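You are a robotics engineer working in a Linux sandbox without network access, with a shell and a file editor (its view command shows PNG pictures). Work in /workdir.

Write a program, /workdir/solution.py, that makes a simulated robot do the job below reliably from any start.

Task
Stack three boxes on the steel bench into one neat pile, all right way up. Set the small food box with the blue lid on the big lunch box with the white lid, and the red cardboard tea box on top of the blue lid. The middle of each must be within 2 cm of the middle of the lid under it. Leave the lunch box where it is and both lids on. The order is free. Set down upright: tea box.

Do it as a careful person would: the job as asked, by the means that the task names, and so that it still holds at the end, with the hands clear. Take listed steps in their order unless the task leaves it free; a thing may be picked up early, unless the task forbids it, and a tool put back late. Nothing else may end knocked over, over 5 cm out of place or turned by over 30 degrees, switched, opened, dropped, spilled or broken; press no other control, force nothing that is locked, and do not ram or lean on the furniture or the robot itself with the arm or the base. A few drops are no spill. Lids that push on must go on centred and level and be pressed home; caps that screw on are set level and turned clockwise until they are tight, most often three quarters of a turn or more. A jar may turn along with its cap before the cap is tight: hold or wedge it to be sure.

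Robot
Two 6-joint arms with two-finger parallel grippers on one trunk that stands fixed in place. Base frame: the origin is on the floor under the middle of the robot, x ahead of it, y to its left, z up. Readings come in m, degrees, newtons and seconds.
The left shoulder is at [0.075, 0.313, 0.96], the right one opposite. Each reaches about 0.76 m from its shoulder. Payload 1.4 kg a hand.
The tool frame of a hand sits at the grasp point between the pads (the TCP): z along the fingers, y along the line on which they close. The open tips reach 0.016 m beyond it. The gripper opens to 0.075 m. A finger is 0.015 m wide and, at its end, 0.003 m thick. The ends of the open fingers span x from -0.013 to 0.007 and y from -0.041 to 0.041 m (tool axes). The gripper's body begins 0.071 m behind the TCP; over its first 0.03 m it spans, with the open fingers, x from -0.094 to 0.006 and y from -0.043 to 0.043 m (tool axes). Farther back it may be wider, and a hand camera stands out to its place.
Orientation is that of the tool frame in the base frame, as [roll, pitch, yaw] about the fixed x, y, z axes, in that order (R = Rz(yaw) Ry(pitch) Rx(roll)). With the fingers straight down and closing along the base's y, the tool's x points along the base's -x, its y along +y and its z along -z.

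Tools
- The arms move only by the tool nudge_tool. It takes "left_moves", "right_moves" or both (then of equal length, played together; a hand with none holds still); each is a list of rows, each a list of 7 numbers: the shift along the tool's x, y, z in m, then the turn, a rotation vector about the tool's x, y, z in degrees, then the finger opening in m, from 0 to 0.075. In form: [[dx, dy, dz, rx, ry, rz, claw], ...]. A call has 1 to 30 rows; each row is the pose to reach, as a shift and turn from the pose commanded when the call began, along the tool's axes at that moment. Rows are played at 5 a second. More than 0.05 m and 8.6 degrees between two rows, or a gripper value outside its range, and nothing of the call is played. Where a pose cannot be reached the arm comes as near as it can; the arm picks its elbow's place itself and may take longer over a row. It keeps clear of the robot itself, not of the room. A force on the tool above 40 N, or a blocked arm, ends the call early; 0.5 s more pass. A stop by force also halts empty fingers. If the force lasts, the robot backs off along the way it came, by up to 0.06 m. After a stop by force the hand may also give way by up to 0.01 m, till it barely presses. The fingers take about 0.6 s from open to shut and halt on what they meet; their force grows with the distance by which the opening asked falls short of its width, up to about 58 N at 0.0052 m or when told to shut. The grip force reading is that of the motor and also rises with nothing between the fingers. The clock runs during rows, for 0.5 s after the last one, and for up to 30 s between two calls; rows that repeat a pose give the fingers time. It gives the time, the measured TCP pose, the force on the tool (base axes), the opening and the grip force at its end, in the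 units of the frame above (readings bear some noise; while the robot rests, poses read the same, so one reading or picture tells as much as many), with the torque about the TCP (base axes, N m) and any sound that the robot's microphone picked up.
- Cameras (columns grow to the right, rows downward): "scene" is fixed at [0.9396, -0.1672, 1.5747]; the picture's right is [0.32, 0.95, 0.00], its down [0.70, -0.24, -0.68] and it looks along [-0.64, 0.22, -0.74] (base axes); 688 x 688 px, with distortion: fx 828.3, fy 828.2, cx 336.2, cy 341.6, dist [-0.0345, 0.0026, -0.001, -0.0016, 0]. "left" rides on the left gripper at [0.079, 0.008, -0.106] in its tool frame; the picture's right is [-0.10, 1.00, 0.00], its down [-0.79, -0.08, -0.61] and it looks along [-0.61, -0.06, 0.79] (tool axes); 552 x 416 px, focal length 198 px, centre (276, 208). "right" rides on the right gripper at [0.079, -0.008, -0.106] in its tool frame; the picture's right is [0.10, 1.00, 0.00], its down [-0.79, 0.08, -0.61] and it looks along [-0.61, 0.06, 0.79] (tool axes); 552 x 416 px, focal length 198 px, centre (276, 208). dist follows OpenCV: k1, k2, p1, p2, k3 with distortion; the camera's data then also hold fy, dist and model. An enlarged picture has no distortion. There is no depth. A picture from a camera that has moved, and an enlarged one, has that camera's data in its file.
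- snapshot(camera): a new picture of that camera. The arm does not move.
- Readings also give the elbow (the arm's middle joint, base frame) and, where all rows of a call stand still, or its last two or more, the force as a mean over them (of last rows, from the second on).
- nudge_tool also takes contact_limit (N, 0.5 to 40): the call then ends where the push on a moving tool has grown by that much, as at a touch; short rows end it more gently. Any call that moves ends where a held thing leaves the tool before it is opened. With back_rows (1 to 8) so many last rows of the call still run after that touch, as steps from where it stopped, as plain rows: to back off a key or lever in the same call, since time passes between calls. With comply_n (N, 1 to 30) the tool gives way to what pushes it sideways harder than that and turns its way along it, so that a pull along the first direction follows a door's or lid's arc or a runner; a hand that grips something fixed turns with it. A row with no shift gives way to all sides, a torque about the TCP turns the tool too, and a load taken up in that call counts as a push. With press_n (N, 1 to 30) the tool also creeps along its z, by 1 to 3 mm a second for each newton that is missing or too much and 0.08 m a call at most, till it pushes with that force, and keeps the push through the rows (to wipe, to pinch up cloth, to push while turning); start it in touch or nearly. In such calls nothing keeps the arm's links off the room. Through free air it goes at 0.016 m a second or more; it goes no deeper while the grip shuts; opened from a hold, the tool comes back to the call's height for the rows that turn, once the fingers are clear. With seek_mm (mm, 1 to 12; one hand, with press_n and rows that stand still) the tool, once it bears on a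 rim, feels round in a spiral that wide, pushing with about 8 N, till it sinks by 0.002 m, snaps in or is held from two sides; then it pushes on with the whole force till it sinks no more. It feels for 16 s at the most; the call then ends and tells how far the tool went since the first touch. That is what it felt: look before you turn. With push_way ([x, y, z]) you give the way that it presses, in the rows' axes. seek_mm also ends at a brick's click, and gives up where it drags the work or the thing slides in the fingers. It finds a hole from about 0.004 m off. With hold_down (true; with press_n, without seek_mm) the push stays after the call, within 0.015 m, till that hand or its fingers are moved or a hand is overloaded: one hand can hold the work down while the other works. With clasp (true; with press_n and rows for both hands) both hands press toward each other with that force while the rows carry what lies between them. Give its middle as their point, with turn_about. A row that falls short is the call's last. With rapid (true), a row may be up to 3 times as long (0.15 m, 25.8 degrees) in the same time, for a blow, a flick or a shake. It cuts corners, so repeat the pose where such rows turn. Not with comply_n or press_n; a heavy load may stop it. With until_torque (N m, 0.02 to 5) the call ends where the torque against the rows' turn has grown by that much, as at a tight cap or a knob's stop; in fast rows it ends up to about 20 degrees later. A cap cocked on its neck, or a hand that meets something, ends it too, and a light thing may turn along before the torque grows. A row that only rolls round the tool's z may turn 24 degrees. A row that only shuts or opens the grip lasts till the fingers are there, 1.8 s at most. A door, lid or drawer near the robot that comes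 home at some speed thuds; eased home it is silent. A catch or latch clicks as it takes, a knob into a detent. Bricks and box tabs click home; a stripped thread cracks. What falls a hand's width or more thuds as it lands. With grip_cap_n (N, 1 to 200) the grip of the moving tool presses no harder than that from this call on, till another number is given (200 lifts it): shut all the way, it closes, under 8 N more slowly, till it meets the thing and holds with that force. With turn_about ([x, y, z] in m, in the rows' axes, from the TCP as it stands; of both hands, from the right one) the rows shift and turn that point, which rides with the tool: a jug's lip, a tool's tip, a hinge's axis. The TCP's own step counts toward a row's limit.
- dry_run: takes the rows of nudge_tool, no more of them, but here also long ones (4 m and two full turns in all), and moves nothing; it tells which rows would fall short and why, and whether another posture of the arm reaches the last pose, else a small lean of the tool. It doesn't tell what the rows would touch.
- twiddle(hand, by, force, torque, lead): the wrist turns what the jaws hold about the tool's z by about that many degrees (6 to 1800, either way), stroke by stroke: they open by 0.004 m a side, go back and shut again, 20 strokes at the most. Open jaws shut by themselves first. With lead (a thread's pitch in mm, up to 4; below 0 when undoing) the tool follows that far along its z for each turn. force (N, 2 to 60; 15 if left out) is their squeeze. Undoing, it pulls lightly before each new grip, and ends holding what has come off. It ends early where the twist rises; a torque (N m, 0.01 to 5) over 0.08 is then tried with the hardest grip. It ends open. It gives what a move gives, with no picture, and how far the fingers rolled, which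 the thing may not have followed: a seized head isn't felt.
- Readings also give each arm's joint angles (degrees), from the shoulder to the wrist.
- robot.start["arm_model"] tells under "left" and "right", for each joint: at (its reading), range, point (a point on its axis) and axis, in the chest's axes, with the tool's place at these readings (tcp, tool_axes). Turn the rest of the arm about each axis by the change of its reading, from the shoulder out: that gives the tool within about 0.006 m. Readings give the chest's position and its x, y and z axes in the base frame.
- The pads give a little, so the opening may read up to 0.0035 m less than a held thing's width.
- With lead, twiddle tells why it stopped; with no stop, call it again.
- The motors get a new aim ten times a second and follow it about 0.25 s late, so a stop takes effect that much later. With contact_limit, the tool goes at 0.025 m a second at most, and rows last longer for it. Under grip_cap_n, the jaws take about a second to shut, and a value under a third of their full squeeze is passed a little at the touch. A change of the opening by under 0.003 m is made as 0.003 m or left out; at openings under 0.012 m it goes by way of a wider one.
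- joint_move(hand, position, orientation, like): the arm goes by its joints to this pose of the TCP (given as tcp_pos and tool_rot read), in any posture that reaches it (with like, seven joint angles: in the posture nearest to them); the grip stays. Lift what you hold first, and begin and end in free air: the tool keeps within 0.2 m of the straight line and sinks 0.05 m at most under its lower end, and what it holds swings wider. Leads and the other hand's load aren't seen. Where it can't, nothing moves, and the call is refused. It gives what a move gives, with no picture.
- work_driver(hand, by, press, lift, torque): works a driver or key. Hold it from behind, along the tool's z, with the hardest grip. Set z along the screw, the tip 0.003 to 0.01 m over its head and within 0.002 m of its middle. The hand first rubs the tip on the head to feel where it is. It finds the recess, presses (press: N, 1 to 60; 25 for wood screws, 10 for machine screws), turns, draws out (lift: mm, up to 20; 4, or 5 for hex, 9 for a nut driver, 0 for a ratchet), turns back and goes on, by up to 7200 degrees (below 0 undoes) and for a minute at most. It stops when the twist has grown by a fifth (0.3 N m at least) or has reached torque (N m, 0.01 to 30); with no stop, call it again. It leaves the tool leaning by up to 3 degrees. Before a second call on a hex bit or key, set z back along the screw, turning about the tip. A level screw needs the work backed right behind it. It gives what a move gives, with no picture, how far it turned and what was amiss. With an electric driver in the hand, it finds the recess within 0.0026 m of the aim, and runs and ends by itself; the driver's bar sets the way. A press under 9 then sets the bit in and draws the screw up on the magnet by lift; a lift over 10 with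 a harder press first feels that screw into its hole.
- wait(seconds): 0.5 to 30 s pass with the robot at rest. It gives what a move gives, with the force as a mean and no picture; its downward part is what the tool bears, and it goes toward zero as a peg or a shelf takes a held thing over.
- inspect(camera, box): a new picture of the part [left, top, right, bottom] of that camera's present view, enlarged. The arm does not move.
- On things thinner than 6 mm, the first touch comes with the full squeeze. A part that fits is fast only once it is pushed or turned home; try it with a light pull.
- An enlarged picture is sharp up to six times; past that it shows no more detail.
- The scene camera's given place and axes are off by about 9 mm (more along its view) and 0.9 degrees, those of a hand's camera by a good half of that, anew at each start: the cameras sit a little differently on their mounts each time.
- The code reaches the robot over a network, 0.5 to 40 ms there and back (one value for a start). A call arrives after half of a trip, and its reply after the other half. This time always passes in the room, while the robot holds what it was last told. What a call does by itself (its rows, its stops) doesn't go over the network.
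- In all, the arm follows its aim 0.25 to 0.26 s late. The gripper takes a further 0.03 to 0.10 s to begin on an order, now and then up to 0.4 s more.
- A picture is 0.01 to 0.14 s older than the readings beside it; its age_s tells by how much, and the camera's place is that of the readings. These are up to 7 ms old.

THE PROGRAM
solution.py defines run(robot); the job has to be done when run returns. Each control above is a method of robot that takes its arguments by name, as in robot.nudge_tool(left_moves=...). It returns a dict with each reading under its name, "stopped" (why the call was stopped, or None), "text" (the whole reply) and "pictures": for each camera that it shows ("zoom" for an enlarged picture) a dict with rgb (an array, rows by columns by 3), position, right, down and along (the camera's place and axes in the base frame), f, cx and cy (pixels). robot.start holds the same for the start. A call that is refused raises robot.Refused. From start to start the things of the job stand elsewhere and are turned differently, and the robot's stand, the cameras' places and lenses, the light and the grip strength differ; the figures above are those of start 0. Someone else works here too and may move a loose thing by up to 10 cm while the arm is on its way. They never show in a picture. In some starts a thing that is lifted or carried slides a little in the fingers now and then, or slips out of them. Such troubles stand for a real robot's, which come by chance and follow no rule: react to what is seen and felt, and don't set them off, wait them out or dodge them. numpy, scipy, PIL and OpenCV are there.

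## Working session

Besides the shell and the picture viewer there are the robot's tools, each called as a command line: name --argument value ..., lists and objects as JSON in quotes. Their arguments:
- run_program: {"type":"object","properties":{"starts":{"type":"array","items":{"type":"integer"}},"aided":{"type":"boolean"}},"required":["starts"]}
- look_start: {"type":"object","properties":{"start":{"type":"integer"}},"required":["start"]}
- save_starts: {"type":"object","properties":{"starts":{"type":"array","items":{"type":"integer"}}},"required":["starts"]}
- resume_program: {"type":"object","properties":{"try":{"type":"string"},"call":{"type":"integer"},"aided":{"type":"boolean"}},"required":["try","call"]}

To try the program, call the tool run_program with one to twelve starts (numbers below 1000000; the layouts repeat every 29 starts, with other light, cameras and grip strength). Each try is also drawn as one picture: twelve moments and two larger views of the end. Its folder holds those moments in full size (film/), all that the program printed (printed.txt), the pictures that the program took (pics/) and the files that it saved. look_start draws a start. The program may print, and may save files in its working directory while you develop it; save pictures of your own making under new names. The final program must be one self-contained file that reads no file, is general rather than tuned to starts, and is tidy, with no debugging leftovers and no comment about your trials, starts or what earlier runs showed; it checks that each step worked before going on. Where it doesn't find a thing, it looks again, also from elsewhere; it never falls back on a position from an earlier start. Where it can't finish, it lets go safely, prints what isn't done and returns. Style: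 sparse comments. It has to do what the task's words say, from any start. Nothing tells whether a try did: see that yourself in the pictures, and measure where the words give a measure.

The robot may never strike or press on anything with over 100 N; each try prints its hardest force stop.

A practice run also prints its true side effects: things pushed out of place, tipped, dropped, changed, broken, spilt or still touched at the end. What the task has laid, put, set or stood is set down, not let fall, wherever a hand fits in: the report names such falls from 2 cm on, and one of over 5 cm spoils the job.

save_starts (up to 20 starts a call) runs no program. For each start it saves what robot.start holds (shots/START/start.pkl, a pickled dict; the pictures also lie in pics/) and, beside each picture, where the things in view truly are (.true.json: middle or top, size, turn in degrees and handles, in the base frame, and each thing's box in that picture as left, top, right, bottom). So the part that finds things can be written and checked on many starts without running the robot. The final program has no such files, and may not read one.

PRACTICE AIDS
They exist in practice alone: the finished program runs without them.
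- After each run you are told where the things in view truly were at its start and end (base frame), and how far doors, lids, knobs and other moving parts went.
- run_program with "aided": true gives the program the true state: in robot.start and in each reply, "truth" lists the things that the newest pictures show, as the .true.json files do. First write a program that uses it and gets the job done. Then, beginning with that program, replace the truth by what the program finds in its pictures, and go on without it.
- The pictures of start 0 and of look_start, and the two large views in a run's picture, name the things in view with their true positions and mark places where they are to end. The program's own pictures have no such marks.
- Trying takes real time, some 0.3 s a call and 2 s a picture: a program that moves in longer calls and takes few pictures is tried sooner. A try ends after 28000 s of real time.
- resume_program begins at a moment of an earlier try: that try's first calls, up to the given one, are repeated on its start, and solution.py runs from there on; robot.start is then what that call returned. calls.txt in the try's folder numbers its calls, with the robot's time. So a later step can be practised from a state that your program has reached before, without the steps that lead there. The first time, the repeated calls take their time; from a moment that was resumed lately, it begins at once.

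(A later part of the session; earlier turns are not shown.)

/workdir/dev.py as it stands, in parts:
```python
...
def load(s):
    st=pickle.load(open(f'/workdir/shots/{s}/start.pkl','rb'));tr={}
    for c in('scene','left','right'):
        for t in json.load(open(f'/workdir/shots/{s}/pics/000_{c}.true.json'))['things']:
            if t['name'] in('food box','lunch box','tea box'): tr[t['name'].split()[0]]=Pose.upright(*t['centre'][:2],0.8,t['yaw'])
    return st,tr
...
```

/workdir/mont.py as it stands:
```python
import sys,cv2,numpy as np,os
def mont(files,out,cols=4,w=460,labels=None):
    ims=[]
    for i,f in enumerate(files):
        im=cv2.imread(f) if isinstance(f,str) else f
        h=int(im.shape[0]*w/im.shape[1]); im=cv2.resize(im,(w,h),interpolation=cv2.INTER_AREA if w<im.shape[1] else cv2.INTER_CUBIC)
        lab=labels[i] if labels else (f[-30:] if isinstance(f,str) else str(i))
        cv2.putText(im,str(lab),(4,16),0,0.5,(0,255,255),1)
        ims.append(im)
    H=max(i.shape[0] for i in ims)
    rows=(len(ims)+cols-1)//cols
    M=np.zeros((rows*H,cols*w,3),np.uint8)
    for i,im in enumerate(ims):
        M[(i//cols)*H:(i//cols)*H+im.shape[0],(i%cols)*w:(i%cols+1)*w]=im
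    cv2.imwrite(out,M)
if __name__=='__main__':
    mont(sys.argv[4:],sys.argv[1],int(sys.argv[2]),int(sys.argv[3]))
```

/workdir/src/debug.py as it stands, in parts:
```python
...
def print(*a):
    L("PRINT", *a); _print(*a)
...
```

run_program --starts '[5024,5025,5026,5027,5028,5029,5030,5031,5032,5033,5034,5035]'

```text
start 5024: the program ran to its end; ended at 147 s after 129 calls; force stops 0; side effects: none; picture: runs/054_start5024/film.png
truly, at the start (base frame, m): food box middle [0.48, 0.22, 0.83], turned -90.0 degrees; lid middle [0.49, -0.01, 0.861], turned -90.0 degrees; tea box middle [0.479, -0.185, 0.839], turned 0.0 degrees; lid middle [0.48, 0.22, 0.859], turned -90.0 degrees; handleless tea cup middle [0.635, -0.335, 0.839], turned -90.0 degrees; tumbler middle [0.65, -0.25, 0.846], turned -90.0 degrees; lunch box middle [0.49, -0.01, 0.831], turned -90.0 degrees; mug middle [0.65, -0.125, 0.847], turned -70.0 degrees; teapot lid middle [0.67, -0.458, 0.903], turned 80.0 degrees; teapot middle [0.67, -0.46, 0.847], turned 80.0 degrees; top bench unit drawer middle [0.647, -0.022, 0.688], slid to 0.0 (shut 0.0, open 0.605); mug middle [0.71, -0.01, 0.847], turned -120.0 degrees
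truly, at the end (base frame, m): food box middle [0.492, 0.006, 0.896], turned -86.0 degrees; lid middle [0.49, -0.009, 0.861], turned -90.0 degrees; tea box middle [0.488, -0.003, 0.972], turned 92.0 degrees; lid middle [0.492, 0.006, 0.925], turned -86.0 degrees
truly, parts that move: top bench unit drawer slides from 0 (shut) to 605 (open) mm: 0 at the start, 0 to 0 on the way, 0 at the end; second bench unit drawer slides from 0 (shut) to 605 (open) mm: 0 at the start, 0 to 0 on the way, 0 at the end; toaster browning dial turns from 0 (shut) to 250 (open) degrees: 100 at the start, 100 to 100 on the way, 100 at the end; toaster lever slides from 0 (shut) to 76 (open) mm: -0 at the start, -0 to -0 on the way, -0 at the end; kettle lid turns from 0 (shut) to 82 (open) degrees: -0 at the start, -0 to -0 on the way, -0 at the end
Done: the food box stands on the lunch box, 16 mm from the middle.
Done: the tea box stands on the food box, 9 mm from the middle.

start 5025: the program ran to its end; ended at 305 s after 215 calls; force stops 0; side effects: lunch box was pushed out of place; tea box was dropped, not set down; picture: runs/054_start5025/film.png
truly, at the start (base frame, m): food box middle [0.48, 0.27, 0.83], turned -90.0 degrees; lid middle [0.49, 0.04, 0.861], turned -90.0 degrees; tea box middle [0.481, -0.25, 0.839], turned 0.0 degrees; lid middle [0.48, 0.27, 0.859], turned -90.0 degrees; handleless tea cup middle [0.635, -0.285, 0.839], turned -90.0 degrees; lunch box middle [0.49, 0.04, 0.831], turned -90.0 degrees; tumbler middle [0.65, -0.2, 0.846], turned -90.0 degrees; teapot lid middle [0.67, -0.408, 0.903], turned 80.0 degrees; teapot middle [0.67, -0.41, 0.847], turned 80.0 degrees; mug middle [0.65, -0.075, 0.847], turned -70.0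 degrees; sponge middle [0.67, 0.365, 0.816]
truly, at the end (base frame, m): food box middle [0.465, 0.301, 0.896], turned -99.0 degrees; lid middle [0.464, 0.299, 0.861], turned -99.0 degrees; tea box middle [0.445, -0.156, 0.839], turned 20.0 degrees; lid middle [0.465, 0.301, 0.925], turned -99.0 degrees; lunch box middle [0.464, 0.299, 0.831], turned -99.0 degrees
truly, parts that move: toaster browning dial turns from 0 (shut) to 250 (open) degrees: 100 at the start, 100 to 100 on the way, 100 at the end; toaster cancel button slides from 0 (shut) to 2 (open) mm: -0 at the start, -0 to -0 on the way, -0 at the end; top bench unit drawer slides from 0 (shut) to 605 (open) mm: 0 at the start, 0 to 0 on the way, 0 at the end; kettle switch turns from 0 (shut) to 14 (open) degrees: 0 at the start, 0 to 0 on the way, 0 at the end; toaster lever slides from 0 (shut) to 76 (open) mm: -0 at the start, -0 to -0 on the way, -0 at the end; kettle lid turns from 0 (shut) to 82 (open) degrees: -0 at the start, -0 to -0 on the way, -0 at the end
Looking again: the place for the tea box is out of reach.
Looking again: the hand can't get at the tea box.
Looking again: the hand can't get at the tea box.
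Looking again: the hand can't get at the tea box.
Looking again: the hand can't get at the tea box.
Looking again: the hand can't get at the tea box.
Done: the food box stands on the lunch box, 3 mm from the middle.
Not done: the tea box does not stand on the middle of the food box.

start 5026: the program ran to its end; ended at 168 s after 161 calls; force stops 0; side effects: none; picture: runs/054_start5026/film.png
truly, at the start (base frame, m): food box middle [0.48, 0.27, 0.83], turned -90.0 degrees; lid middle [0.49, 0.04, 0.861], turned -90.0 degrees; tea box middle [0.409, -0.271, 0.839], turned 3.0 degrees; lid middle [0.48, 0.27, 0.859], turned -90.0 degrees; handleless tea cup middle [0.635, -0.285, 0.839], turned -90.0 degrees; tumbler middle [0.65, -0.2, 0.846], turned -90.0 degrees; teapot lid middle [0.67, -0.408, 0.903], turned 80.0 degrees; teapot middle [0.67, -0.41, 0.847], turned 80.0 degrees; mug middle [0.65, -0.075, 0.847], turned -70.0 degrees; lunch box middle [0.49, 0.04, 0.831], turned -90.0 degrees; toaster browning dial middle [0.747, -0.19, 0.838], turned to 100.0 degrees (shut 0.0, open 250.0); toaster cancel button middle [0.75, -0.13, 0.838], slid to -0.0 (shut 0.0, open 0.002); measuring jug middle [0.85, -0.335, 0.862], turned 10.0 degrees
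truly, at the end (base frame, m): food box middle [0.491, 0.045, 0.896], turned -87.0 degrees; lid middle [0.49, 0.04, 0.861], turned -90.0 degrees; tea box middle [0.496, 0.049, 0.973], turned 92.0 degrees; lid middle [0.491, 0.045, 0.925], turned -87.0 degrees
truly, parts that move: toaster browning dial turns from 0 (shut) to 250 (open) degrees: 100 at the start, 100 to 100 on the way, 100 at the end; toaster cancel button slides from 0 (shut) to 2 (open) mm: -0 at the start, -0 to -0 on the way, -0 at the end; top bench unit drawer slides from 0 (shut) to 605 (open) mm: 0 at the start, 0 to 0 on the way, 0 at the end; kettle switch turns from 0 (shut) to 14 (open) degrees: 0 at the start, 0 to 0 on the way, 0 at the end; toaster lever slides from 0 (shut) to 76 (open) mm: -0 at the start, -0 to -0 on the way, -0 at the end
Looking again: the tea box has moved.
Done: the food box stands on the lunch box, 4 mm from the middle.
Done: the tea box stands on the food box, 8 mm from the middle.

start 5027: the program ran to its end; ended at 144 s after 128 calls; force stops 0; side effects: none; picture: runs/054_start5027/film.png
truly, at the start (base frame, m): food box middle [0.48, 0.27, 0.83], turned -90.0 degrees; lid middle [0.49, 0.04, 0.861], turned -90.0 degrees; tea box middle [0.457, -0.2, 0.839], turned 0.0 degrees; lid middle [0.48, 0.27, 0.859], turned -90.0 degrees; handleless tea cup middle [0.635, -0.285, 0.839], turned -90.0 degrees; tumbler middle [0.65, -0.2, 0.846], turned -90.0 degrees; teapot lid middle [0.67, -0.408, 0.903], turned 80.0 degrees; teapot middle [0.67, -0.41, 0.847], turned 80.0 degrees; mug middle [0.65, -0.075, 0.847], turned -70.0 degrees; lunch box middle [0.49, 0.04, 0.831], turned -90.0 degrees; toaster browning dial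 middle [0.747, -0.19, 0.838], turned to 100.0 degrees (shut 0.0, open 250.0); toaster cancel button middle [0.75, -0.13, 0.838], slid to -0.0 (shut 0.0, open 0.002); measuring jug middle [0.85, -0.335, 0.862], turned 10.0 degrees
truly, at the end (base frame, m): food box middle [0.492, 0.041, 0.896], turned -89.0 degrees; lid middle [0.49, 0.04, 0.861], turned -90.0 degrees; tea box middle [0.493, 0.044, 0.973], turned 92.0 degrees; lid middle [0.492, 0.041, 0.925], turned -89.0 degrees
truly, parts that move: toaster browning dial turns from 0 (shut) to 250 (open) degrees: 100 at the start, 100 to 100 on the way, 100 at the end; toaster cancel button slides from 0 (shut) to 2 (open) mm: -0 at the start, -0 to -0 on the way, -0 at the end; top bench unit drawer slides from 0 (shut) to 605 (open) mm: 0 at the start, 0 to 0 on the way, 0 at the end; kettle switch turns from 0 (shut) to 14 (open) degrees: 0 at the start, 0 to 0 on the way, 0 at the end; second bench unit drawer slides from 0 (shut) to 605 (open) mm: 0 at the start, 0 to 0 on the way, 0 at the end; toaster lever slides from 0 (shut) to 76 (open) mm: -0 at the start, -0 to -0 on the way, -0 at the end
Done: the food box stands on the lunch box, 2 mm from the middle.
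Done: the tea box stands on the food box, 4 mm from the middle.

start 5028: the program ran to its end; ended at 137 s after 129 calls; force stops 0; side effects: none; picture: runs/054_start5028/film.png
truly, at the start (base frame, m): food box middle [0.43, 0.22, 0.83], turned -90.0 degrees; lid middle [0.44, -0.01, 0.861], turned -90.0 degrees; tea box middle [0.44, -0.215, 0.839], turned 0.0 degrees; lid middle [0.43, 0.22, 0.859], turned -90.0 degrees; handleless tea cup middle [0.585, -0.335, 0.839], turned -90.0 degrees; tumbler middle [0.6, -0.25, 0.846], turned -90.0 degrees; teapot lid middle [0.62, -0.458, 0.903], turned 80.0 degrees; mug middle [0.6, -0.125, 0.847], turned -70.0 degrees; teapot middle [0.62, -0.46, 0.847], turned 80.0 degrees; lunch box middle [0.44, -0.01, 0.831], turned -90.0 degrees; toaster browning dial middle [0.697, -0.24, 0.838], turned to 100.0 degrees (shut 0.0, open 250.0); toaster cancel button middle [0.7, -0.18, 0.838], slid to -0.0 (shut 0.0, open 0.002); top bench unit drawer middle [0.597, -0.022, 0.688], slid to 0.0 (shut 0.0, open 0.605); sponge middle [0.62, 0.315, 0.816]; measuring jug middle [0.8, -0.385, 0.862], turned 10.0 degrees; mug middle [0.66, -0.01, 0.847], turned -120.0 degrees
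truly, at the end (base frame, m): food box middle [0.442, -0.01, 0.896], turned -88.0 degrees; lid middle [0.44, -0.01, 0.861], turned -90.0 degrees; tea box middle [0.442, -0.006, 0.973], turned 93.0 degrees; lid middle [0.442, -0.01, 0.925], turned -88.0 degrees
truly, parts that move: toaster browning dial turns from 0 (shut) to 250 (open) degrees: 100 at the start, 100 to 100 on the way, 100 at the end; toaster cancel button slides from 0 (shut) to 2 (open) mm: -0 at the start, -0 to -0 on the way, -0 at the end; top bench unit drawer slides from 0 (shut) to 605 (open) mm: 0 at the start, 0 to 0 on the way, 0 at the end; toaster lever slides from 0 (shut) to 76 (open) mm: -0 at the start, -0 to -0 on the way, -0 at the end; kettle switch turns from 0 (shut) to 14 (open) degrees: 0 at the start, 0 to 0 on the way, 0 at the end; second bench unit drawer slides from 0 (shut) to 605 (open) mm: 0 at the start, 0 to 0 on the way, 0 at the end
Done: the food box stands on the lunch box, 2 mm from the middle.
Done: the tea box stands on the food box, 1 mm from the middle.

start 5029: the program ran to its end; ended at 187 s after 164 calls; force stops 0; side effects: none; picture: runs/054_start5029/film.png
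truly, at the start (base frame, m): food box middle [0.53, 0.27, 0.83], turned -90.0 degrees; lid middle [0.54, 0.04, 0.861], turned -90.0 degrees; tea box middle [0.49, -0.176, 0.839], turned 0.0 degrees; lid middle [0.53, 0.27, 0.859], turned -90.0 degrees; handleless tea cup middle [0.685, -0.285, 0.839], turned -90.0 degrees; tumbler middle [0.7, -0.2, 0.846], turned -90.0 degrees; teapot lid middle [0.72, -0.408, 0.903], turned 80.0 degrees; teapot middle [0.72, -0.41, 0.847], turned 80.0 degrees; lunch box middle [0.54, 0.04, 0.831], turned -90.0 degrees; mug middle [0.7, -0.075, 0.847], turned -70.0 degrees
truly, at the end (base frame, m): food box middle [0.547, 0.043, 0.896], turned -87.0 degrees; lid middle [0.54, 0.04, 0.861], turned -90.0 degrees; tea box middle [0.544, 0.042, 0.973], turned 80.0 degrees; lid middle [0.547, 0.043, 0.925], turned -87.0 degrees
truly, parts that move: top bench unit drawer slides from 0 (shut) to 605 (open) mm: 0 at the start, 0 to 0 on the way, 0 at the end; second bench unit drawer slides from 0 (shut) to 605 (open) mm: 0 at the start, 0 to 0 on the way, 0 at the end; toaster browning dial turns from 0 (shut) to 250 (open) degrees: 100 at the start, 100 to 100 on the way, 100 at the end; toaster lever slides from 0 (shut) to 76 (open) mm: -0 at the start, -0 to -0 on the way, -0 at the end; kettle switch turns from 0 (shut) to 14 (open) degrees: 0 at the start, 0 to 0 on the way, 0 at the end; kettle lid turns from 0 (shut) to 82 (open) degrees: -0 at the start, -0 to -0 on the way, -0 at the end
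Looking again: the right arm was stopped (stopped in row 8 (right hand): the held thing left the tool; the commanded pose is now the measured one).
Done: the food box stands on the lunch box, 7 mm from the middle.
Done: the tea box stands on the food box, 8 mm from the middle.

start 5030: the program ran to its end; ended at 143 s after 121 calls; force stops 0; side effects: none; picture: runs/054_start5030/film.png
truly, at the start (base frame, m): food box middle [0.43, 0.22, 0.83], turned -90.0 degrees; lid middle [0.44, -0.01, 0.861], turned -90.0 degrees; tea box middle [0.366, -0.186, 0.839], turned 0.0 degrees; lid middle [0.43, 0.22, 0.859], turned -90.0 degrees; handleless tea cup middle [0.585, -0.335, 0.839], turned -90.0 degrees; tumbler middle [0.6, -0.25, 0.846], turned -90.0 degrees; teapot lid middle [0.62, -0.458, 0.903], turned 80.0 degrees; mug middle [0.6, -0.125, 0.847], turned -70.0 degrees; teapot middle [0.62, -0.46, 0.847], turned 80.0 degrees; lunch box middle [0.44, -0.01, 0.831], turned -90.0 degrees; toaster browning dial middle [0.697, -0.24, 0.838], turned to 100.0 degrees (shut 0.0, open 250.0); sponge middle [0.62, 0.315, 0.816]; top bench unit drawer middle [0.597, -0.022, 0.688], slid to 0.0 (shut 0.0, open 0.605); measuring jug middle [0.8, -0.385, 0.862], turned 10.0 degrees; mug middle [0.66, -0.01, 0.847], turned -120.0 degrees; toaster lever middle [0.806, -0.21, 0.926], slid to -0.0 (shut 0.0, open 0.076)
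truly, at the end (base frame, m): food box middle [0.444, -0.008, 0.896], turned -86.0 degrees; lid middle [0.44, -0.01, 0.861], turned -90.0 degrees; tea box middle [0.442, -0.006, 0.973], turned 94.0 degrees; lid middle [0.444, -0.008, 0.925], turned -86.0 degrees; teapot lid middle [0.62, -0.458, 0.903], turned 80.0 degrees
truly, parts that move: toaster browning dial turns from 0 (shut) to 250 (open) degrees: 100 at the start, 100 to 100 on the way, 100 at the end; top bench unit drawer slides from 0 (shut) to 605 (open) mm: 0 at the start, 0 to 0 on the way, 0 at the end; toaster lever slides from 0 (shut) to 76 (open) mm: -0 at the start, -0 to -0 on the way, -0 at the end; second bench unit drawer slides from 0 (shut) to 605 (open) mm: 0 at the start, 0 to 0 on the way, 0 at the end; kettle switch turns from 0 (shut) to 14 (open) degrees: 0 at the start, 0 to 0 on the way, 0 at the end; kettle lid turns from 0 (shut) to 82 (open) degrees: -0 at the start, -0 to -0 on the way, -0 at the end
Done: the food box stands on the lunch box, 4 mm from the middle.
Done: the tea box stands on the food box, 2 mm from the middle.

start 5031: the program ran to its end; ended at 146 s after 127 calls; force stops 0; side effects: none; picture: runs/054_start5031/film.png
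truly, at the start (base frame, m): food box middle [0.48, 0.22, 0.83], turned -90.0 degrees; lid middle [0.49, -0.01, 0.861], turned -90.0 degrees; tea box middle [0.442, -0.176, 0.839], turned 0.0 degrees; lid middle [0.48, 0.22, 0.859], turned -90.0 degrees; handleless tea cup middle [0.635, -0.335, 0.839], turned -90.0 degrees; tumbler middle [0.65, -0.25, 0.846], turned -90.0 degrees; lunch box middle [0.49, -0.01, 0.831], turned -90.0 degrees; mug middle [0.65, -0.125, 0.847], turned -70.0 degrees; teapot lid middle [0.67, -0.458, 0.903], turned 80.0 degrees; teapot middle [0.67, -0.46, 0.847], turned 80.0 degrees; top bench unit drawer middle [0.647, -0.022, 0.688], slid to 0.0 (shut 0.0, open 0.605); mug middle [0.71, -0.01, 0.847], turned -120.0 degrees
truly, at the end (base frame, m): food box middle [0.493, -0.008, 0.896], turned -88.0 degrees; lid middle [0.49, -0.01, 0.861], turned -90.0 degrees; tea box middle [0.492, -0.004, 0.973], turned 93.0 degrees; lid middle [0.493, -0.008, 0.925], turned -88.0 degrees
truly, parts that move: top bench unit drawer slides from 0 (shut) to 605 (open) mm: 0 at the start, 0 to 0 on the way, 0 at the end; second bench unit drawer slides from 0 (shut) to 605 (open) mm: 0 at the start, 0 to 0 on the way, 0 at the end; toaster browning dial turns from 0 (shut) to 250 (open) degrees: 100 at the start, 100 to 100 on the way, 100 at the end; toaster lever slides from 0 (shut) to 76 (open) mm: -0 at the start, -0 to -0 on the way, -0 at the end; kettle lid turns from 0 (shut) to 82 (open) degrees: -0 at the start, -0 to -0 on the way, -0 at the end
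Done: the food box stands on the lunch box, 4 mm from the middle.
Done: the tea box stands on the food box, 7 mm from the middle.

start 5032: the program ran to its end; ended at 142 s after 130 calls; force stops 0; side effects: none; picture: runs/054_start5032/film.png
truly, at the start (base frame, m): food box middle [0.48, 0.27, 0.83], turned -90.0 degrees; lid middle [0.49, 0.04, 0.861], turned -90.0 degrees; tea box middle [0.493, -0.171, 0.839], turned 0.0 degrees; lid middle [0.48, 0.27, 0.859], turned -90.0 degrees; handleless tea cup middle [0.635, -0.285, 0.839], turned -90.0 degrees; tumbler middle [0.65, -0.2, 0.846], turned -90.0 degrees; teapot lid middle [0.67, -0.408, 0.903], turned 80.0 degrees; teapot middle [0.67, -0.41, 0.847], turned 80.0 degrees; mug middle [0.65, -0.075, 0.847], turned -70.0 degrees; lunch box middle [0.49, 0.04, 0.831], turned -90.0 degrees; toaster browning dial middle [0.747, -0.19, 0.838], turned to 100.0 degrees (shut 0.0, open 250.0); toaster cancel button middle [0.75, -0.13, 0.838], slid to -0.0 (shut 0.0, open 0.002); measuring jug middle [0.85, -0.335, 0.862], turned 10.0 degrees
truly, at the end (base frame, m): food box middle [0.491, 0.037, 0.896], turned -89.0 degrees; lid middle [0.49, 0.04, 0.861], turned -90.0 degrees; tea box middle [0.49, 0.042, 0.973], turned 92.0 degrees; lid middle [0.491, 0.037, 0.925], turned -89.0 degrees
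truly, parts that move: toaster browning dial turns from 0 (shut) to 250 (open) degrees: 100 at the start, 100 to 100 on the way, 100 at the end; toaster cancel button slides from 0 (shut) to 2 (open) mm: -0 at the start, -0 to -0 on the way, -0 at the end; top bench unit drawer slides from 0 (shut) to 605 (open) mm: 0 at the start, 0 to 0 on the way, 0 at the end; kettle switch turns from 0 (shut) to 14 (open) degrees: 0 at the start, 0 to 0 on the way, 0 at the end; second bench unit drawer slides from 0 (shut) to 605 (open) mm: 0 at the start, 0 to 0 on the way, 0 at the end; toaster lever slides from 0 (shut) to 76 (open) mm: -0 at the start, -0 to -0 on the way, -0 at the end
Done: the food box stands on the lunch box, 3 mm from the middle.
Done: the tea box stands on the food box, 3 mm from the middle.

start 5033: the program ran to its end; ended at 139 s after 131 calls; force stops 0; side effects: none; picture: runs/054_start5033/film.png
truly, at the start (base frame, m): food box middle [0.48, 0.22, 0.83], turned -90.0 degrees; lid middle [0.49, -0.01, 0.861], turned -90.0 degrees; tea box middle [0.505, -0.318, 0.839], turned 0.0 degrees; lid middle [0.48, 0.22, 0.859], turned -90.0 degrees; handleless tea cup middle [0.635, -0.335, 0.839], turned -90.0 degrees; tumbler middle [0.65, -0.25, 0.846], turned -90.0 degrees; lunch box middle [0.49, -0.01, 0.831], turned -90.0 degrees; mug middle [0.65, -0.125, 0.847], turned -70.0 degrees; teapot lid middle [0.67, -0.458, 0.903], turned 80.0 degrees; teapot middle [0.67, -0.46, 0.847], turned 80.0 degrees; toaster browning dial middle [0.747, -0.24, 0.838], turned to 100.0 degrees (shut 0.0, open 250.0); toaster cancel button middle [0.75, -0.18, 0.838], slid to -0.0 (shut 0.0, open 0.002); top bench unit drawer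 middle [0.647, -0.022, 0.688], slid to 0.0 (shut 0.0, open 0.605); mug middle [0.71, -0.01, 0.847], turned -120.0 degrees
truly, at the end (base frame, m): food box middle [0.493, -0.013, 0.896], turned -91.0 degrees; lid middle [0.49, -0.01, 0.861], turned -90.0 degrees; tea box middle [0.494, -0.005, 0.973], turned 89.0 degrees; lid middle [0.493, -0.013, 0.925], turned -91.0 degrees
truly, parts that move: toaster browning dial turns from 0 (shut) to 250 (open) degrees: 100 at the start, 100 to 100 on the way, 100 at the end; toaster cancel button slides from 0 (shut) to 2 (open) mm: -0 at the start, -0 to -0 on the way, -0 at the end; top bench unit drawer slides from 0 (shut) to 605 (open) mm: 0 at the start, 0 to 0 on the way, 0 at the end; kettle switch turns from 0 (shut) to 14 (open) degrees: 0 at the start, 0 to 0 on the way, 0 at the end; toaster lever slides from 0 (shut) to 76 (open) mm: -0 at the start, -0 to -0 on the way, -0 at the end; rice cooker heat dial turns from 210 (shut) to 0 (open) degrees: 210 at the start, 210 to 210 on the way, 210 at the end
Done: the food box stands on the lunch box, 2 mm from the middle.
Done: the tea box stands on the food box, 9 mm from the middle.

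start 5034: the program ran to its end; ended at 177 s after 160 calls; force stops 0; side effects: none; picture: runs/054_start5034/film.png
truly, at the start (base frame, m): food box middle [0.53, 0.27, 0.83], turned -90.0 degrees; lid middle [0.54, 0.04, 0.861], turned -90.0 degrees; tea box middle [0.452, -0.224, 0.839], turned 0.0 degrees; lid middle [0.53, 0.27, 0.859], turned -90.0 degrees; handleless tea cup middle [0.685, -0.285, 0.839], turned -90.0 degrees; tumbler middle [0.7, -0.2, 0.846], turned -90.0 degrees; teapot lid middle [0.72, -0.408, 0.903], turned 80.0 degrees; teapot middle [0.72, -0.41, 0.847], turned 80.0 degrees; lunch box middle [0.54, 0.04, 0.831], turned -90.0 degrees; mug middle [0.7, -0.075, 0.847], turned -70.0 degrees; toaster browning dial middle [0.797, -0.19, 0.838], turned to 100.0 degrees (shut 0.0, open 250.0); toaster cancel button middle [0.8, -0.13, 0.838], slid to -0.0 (shut 0.0, open 0.002)
truly, at the end (base frame, m): food box middle [0.542, 0.039, 0.896], turned -90.0 degrees; lid middle [0.54, 0.04, 0.861], turned -90.0 degrees; tea box middle [0.542, 0.044, 0.973], turned 86.0 degrees; lid middle [0.542, 0.039, 0.925], turned -90.0 degrees
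truly, parts that move: toaster browning dial turns from 0 (shut) to 250 (open) degrees: 100 at the start, 100 to 100 on the way, 100 at the end; toaster cancel button slides from 0 (shut) to 2 (open) mm: -0 at the start, -0 to -0 on the way, -0 at the end; top bench unit drawer slides from 0 (shut) to 605 (open) mm: 0 at the start, 0 to 0 on the way, 0 at the end; kettle switch turns from 0 (shut) to 14 (open) degrees: 0 at the start, 0 to 0 on the way, 0 at the end; toaster lever slides from 0 (shut) to 76 (open) mm: -0 at the start, -0 to -0 on the way, -0 at the end
Looking again: the right arm was stopped (stopped in row 7 (right hand): the held thing left the tool; the commanded pose is now the measured one).
Done: the food box stands on the lunch box, 3 mm from the middle.
Done: the tea box stands on the food box, 2 mm from the middle.

start 5035: the program ran to its end; ended at 140 s after 126 calls; force stops 0; side effects: none; picture: runs/054_start5035/film.png
truly, at the start (base frame, m): food box middle [0.48, 0.27, 0.83], turned -90.0 degrees; lid middle [0.49, 0.04, 0.861], turned -90.0 degrees; tea box middle [0.485, -0.15, 0.839], turned 0.0 degrees; lid middle [0.48, 0.27, 0.859], turned -90.0 degrees; handleless tea cup middle [0.635, -0.285, 0.839], turned -90.0 degrees; tumbler middle [0.65, -0.2, 0.846], turned -90.0 degrees; teapot lid middle [0.67, -0.408, 0.903], turned 80.0 degrees; teapot middle [0.67, -0.41, 0.847], turned 80.0 degrees; mug middle [0.65, -0.075, 0.847], turned -70.0 degrees; lunch box middle [0.49, 0.04, 0.831], turned -90.0 degrees; toaster browning dial middle [0.747, -0.19, 0.838], turned to 100.0 degrees (shut 0.0, open 250.0); sponge middle [0.67, 0.365, 0.816]; measuring jug middle [0.85, -0.335, 0.862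], turned 10.0 degrees
truly, at the end (base frame, m): food box middle [0.493, 0.039, 0.896], turned -89.0 degrees; lid middle [0.49, 0.04, 0.861], turned -90.0 degrees; tea box middle [0.494, 0.041, 0.973], turned 92.0 degrees; lid middle [0.493, 0.039, 0.925], turned -89.0 degrees
truly, parts that move: toaster browning dial turns from 0 (shut) to 250 (open) degrees: 100 at the start, 100 to 100 on the way, 100 at the end; top bench unit drawer slides from 0 (shut) to 605 (open) mm: 0 at the start, 0 to 0 on the way, 0 at the end; toaster lever slides from 0 (shut) to 76 (open) mm: -0 at the start, -0 to -0 on the way, -0 at the end; kettle lid turns from 0 (shut) to 82 (open) degrees: -0 at the start, -0 to -0 on the way, -0 at the end
Done: the food box stands on the lunch box, 2 mm from the middle.
Done: the tea box stands on the food box, 1 mm from the middle.
```

View /workdir/runs/054_start5025/film.png

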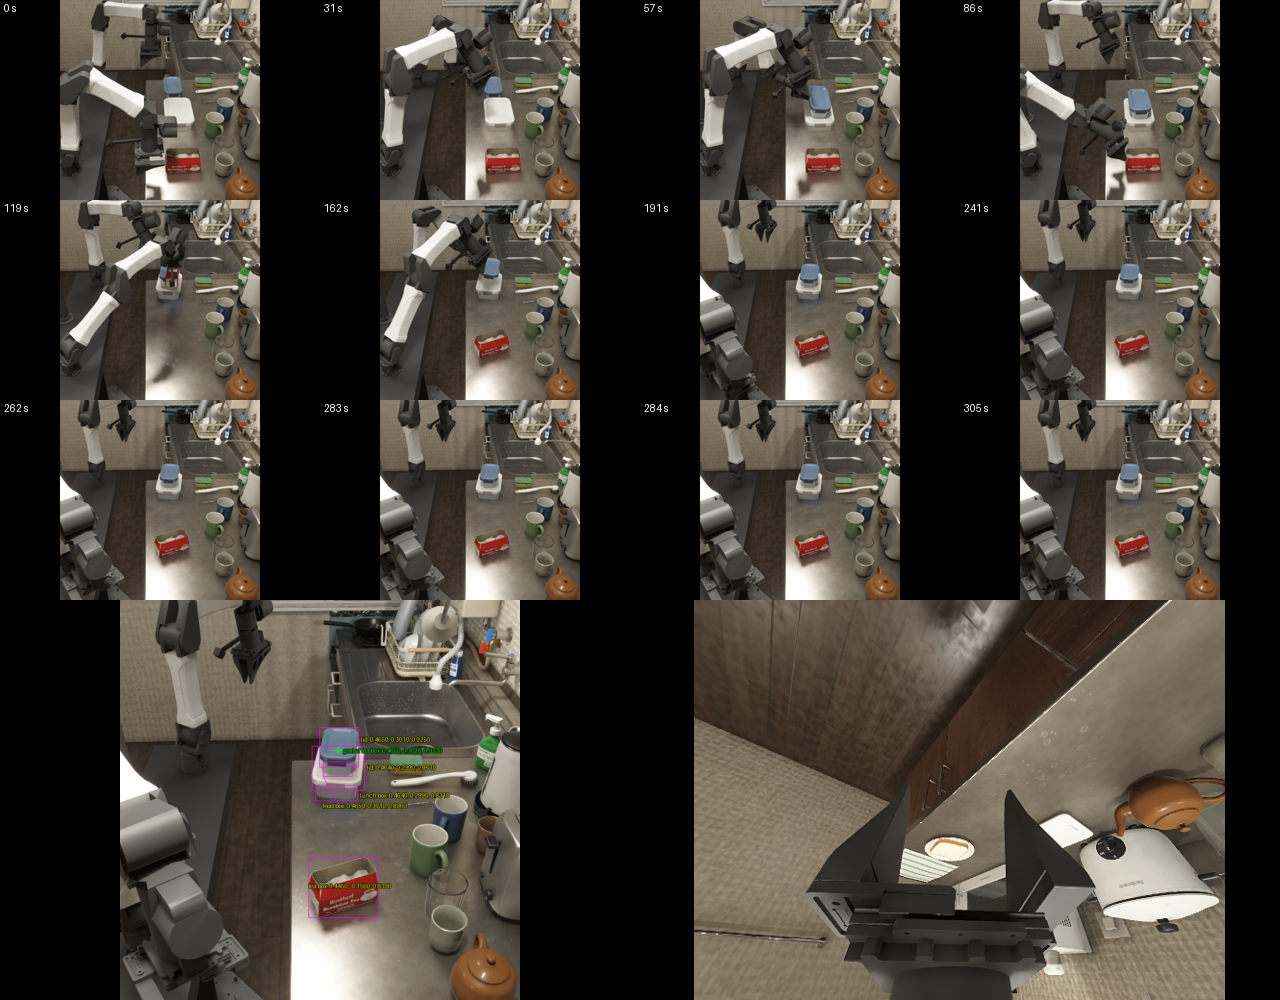

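```bash
cd /workdir && ls runs/054_start5025 runs/054_start5025/film; ls runs/054_start5025/pics | grep png | tr '\n' ' '; sed -n 1,135p runs/054_start5025/calls.txt | awk '{printf "%s:%s:%s ", $1,$2,substr($4,1,5)}'
```

```text
runs/054_start5025:
calls.txt
film
film.png
pics
printed.txt
solution.py

runs/054_start5025/film:
00_0s.png
01_31s.png
02_57s.png
03_86s.png
04_119s.png
05_162s.png
06_191s.png
07_241s.png
08_262s.png
09_283s.png
10_284s.png
11_305s.png
000_left.png 000_right.png 000_scene.png 006_right.png 008_right.png 011_left.png 013_left.png 016_scene.png 017_scene.png 020_right.png 021_scene.png 022_right.png 025_scene.png 026_right.png 027_left.png 031_scene.png 032_right.png 033_left.png 036_scene.png 037_right.png 038_left.png 044_scene.png 045_right.png 046_left.png 051_scene.png 052_right.png 053_left.png 057_scene.png 058_right.png 059_left.png 075_scene.png 076_right.png 078_scene.png 081_left.png 085_scene.png 086_left.png 087_right.png 093_scene.png 094_left.png 095_right.png 098_scene.png 099_left.png 100_right.png 110_scene.png 111_left.png 112_right.png 120_scene.png 121_left.png 122_right.png 126_scene.png 127_left.png 128_right.png 141_scene.png 144_right.png 145_scene.png 146_right.png 149_scene.png 150_right.png 151_left.png 153_scene.png 154_right.png 155_left.png 157_scene.png 158_right.png 159_left.png 165_scene.png 166_right.png 167_left.png 171_scene.png 172_right.png 173_left.png 177_scene.png 178_right.png 179_left.png 194_scene.png 195_scene.png 196_scene.png 199_left.png 204_scene.png 205_scene.png 206_scene.png 209_left.png 212_scene.png 213_scene.png 214_scene.png 217_left.png 220_scene.png 221_scene.png 222_scene.png 225_left.png 228_scene.png 229_scene.png 230_scene.png 233_left.png 236_scene.png 237_scene.png 1:1.4:nudge 2:3.5:nudge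 3:4.9:nudge 4:5.9:joint 5:6.0:snaps 6:7.0:joint 7:7.0:snaps 8:8.7:joint 9:9.6:joint 10:9.7:snaps 11:10.7:joint 12:10.8:snaps 13:12.5:joint 14:12.5:snaps 15:15.2:snaps 16:17.3:joint 17:19.0:nudge 18:19.1:snaps 19:19.7:snaps 20:19.8:snaps 21:21.6:joint 22:23.2:nudge 23:23.2:snaps 24:23.3:snaps 25:23.5:snaps 26:26.2:nudge 27:27.1:nudge 28:28.1:nudge 29:28.1:snaps 30:28.2:snaps 31:28.4:snaps 32:29.8:nudge 33:30.8:nudge 34:30.8:snaps 35:30.9:snaps 36:31.1:snaps 37:32.9:nudge 38:34.3:nudge 39:37.6:nudge 40:39.0:nudge 41:39.0:snaps 42:39.1:snaps 43:39.2:snaps 44:42.1:nudge 45:45.3:nudge 46:46.2:nudge 47:46.3:snaps 48:46.4:snaps 49:46.5:snaps 50:49.1:nudge 51:50.3:nudge 52:51.2:nudge 53:51.3:snaps 54:51.4:snaps 55:51.4:snaps 56:54.0:nudge 57:55.4:nudge 58:56.5:nudge 59:57.5:nudge 60:58.4:nudge 61:59.4:nudge 62:61.9:nudge 63:63.1:nudge 64:64.2:nudge 65:65.6:nudge 66:67.3:nudge 67:69.2:joint 68:69.2:snaps 69:69.3:snaps 70:71.6:joint 71:71.7:snaps 72:73.7:joint 73:75.8:nudge 74:75.9:snaps 75:78.1:joint 76:79.6:nudge 77:79.7:snaps 78:79.8:snaps 79:80.0:snaps 80:82.7:nudge 81:83.6:nudge 82:84.6:nudge 83:85.5:nudge 84:85.6:snaps 85:85.7:snaps 86:85.9:snaps 87:87.6:nudge 88:88.6:nudge 89:88.6:snaps 90:88.7:snaps 91:88.9:snaps 92:90.4:nudge 93:91.3:nudge 94:92.3:nudge 95:94.8:nudge 96:97.6:nudge 97:98.8:nudge 98:99.9:nudge 99:99.9:snaps 100:100.0:snaps 101:100.1:snaps 102:104.0:nudge 103:108.4:nudge 104:109.5:nudge 105:110.7:nudge 106:111.8:nudge 107:113.0:nudge 108:113.0:snaps 109:113.2:snaps 110:113.2:snaps 111:118.3:nudge 112:119.3:nudge 113:119.3:snaps 114:119.4:snaps 115:119.5:snaps 116:123.7:nudge 117:124.4:nudge 118:125.4:nudge 119:126.3:nudge 120:127.3:nudge 121:128.2:nudge 122:132.5:nudge 123:134.2:nudge 124:135.8:joint 125:137.5:joint 126:137.6:snaps 127:141.1:joint 128:144.5:nudge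 129:144.5:snaps 130:145.3:snaps 131:145.4:snaps 132:147.9:joint 133:148.9:nudge 134:148.9:snaps 135:149.0:snaps 
```

```bash
cd /workdir && P=runs/054_start5025/pics; python mont.py v/a.jpg 3 560 $P/110_scene.png $P/111_left.png $P/112_right.png $P/120_scene.png $P/121_left.png $P/122_right.png $P/126_scene.png $P/127_left.png $P/128_right.png; python - <<'E'
import json
for n in ['087_right','095_right','100_right','112_right','122_right','128_right','111_left','121_left','127_left']:
    j=json.load(open(f'/workdir/runs/054_start5025/pics/{n}.json')); print(n, j.get('position'), j.get('along'))
E
```

```text
087_right [0.268, -0.2589, 1.0086] [0.9362, 0.0468, -0.3485]
095_right [0.2661, -0.2529, 0.9054] [0.9989, 0.0341, -0.034]
100_right [0.2878, -0.2517, 0.8897] [0.9986, 0.0319, -0.043]
112_right [0.3275, -0.2537, 0.887] [0.9929, 0.0268, -0.1155]
122_right [0.4888, -0.1166, 1.0474] [0.0203, 0.9918, -0.1261]
128_right [0.4477, 0.0315, 1.034] [0.1151, 0.9896, 0.0857]
111_left [0.2272, 0.1778, 1.1265] [0.9111, -0.0508, -0.4089]
121_left [0.2272, 0.1778, 1.1267] [0.9116, -0.0511, -0.4077]
127_left [0.2272, 0.1779, 1.1268] [0.912, -0.0514, -0.407]
```

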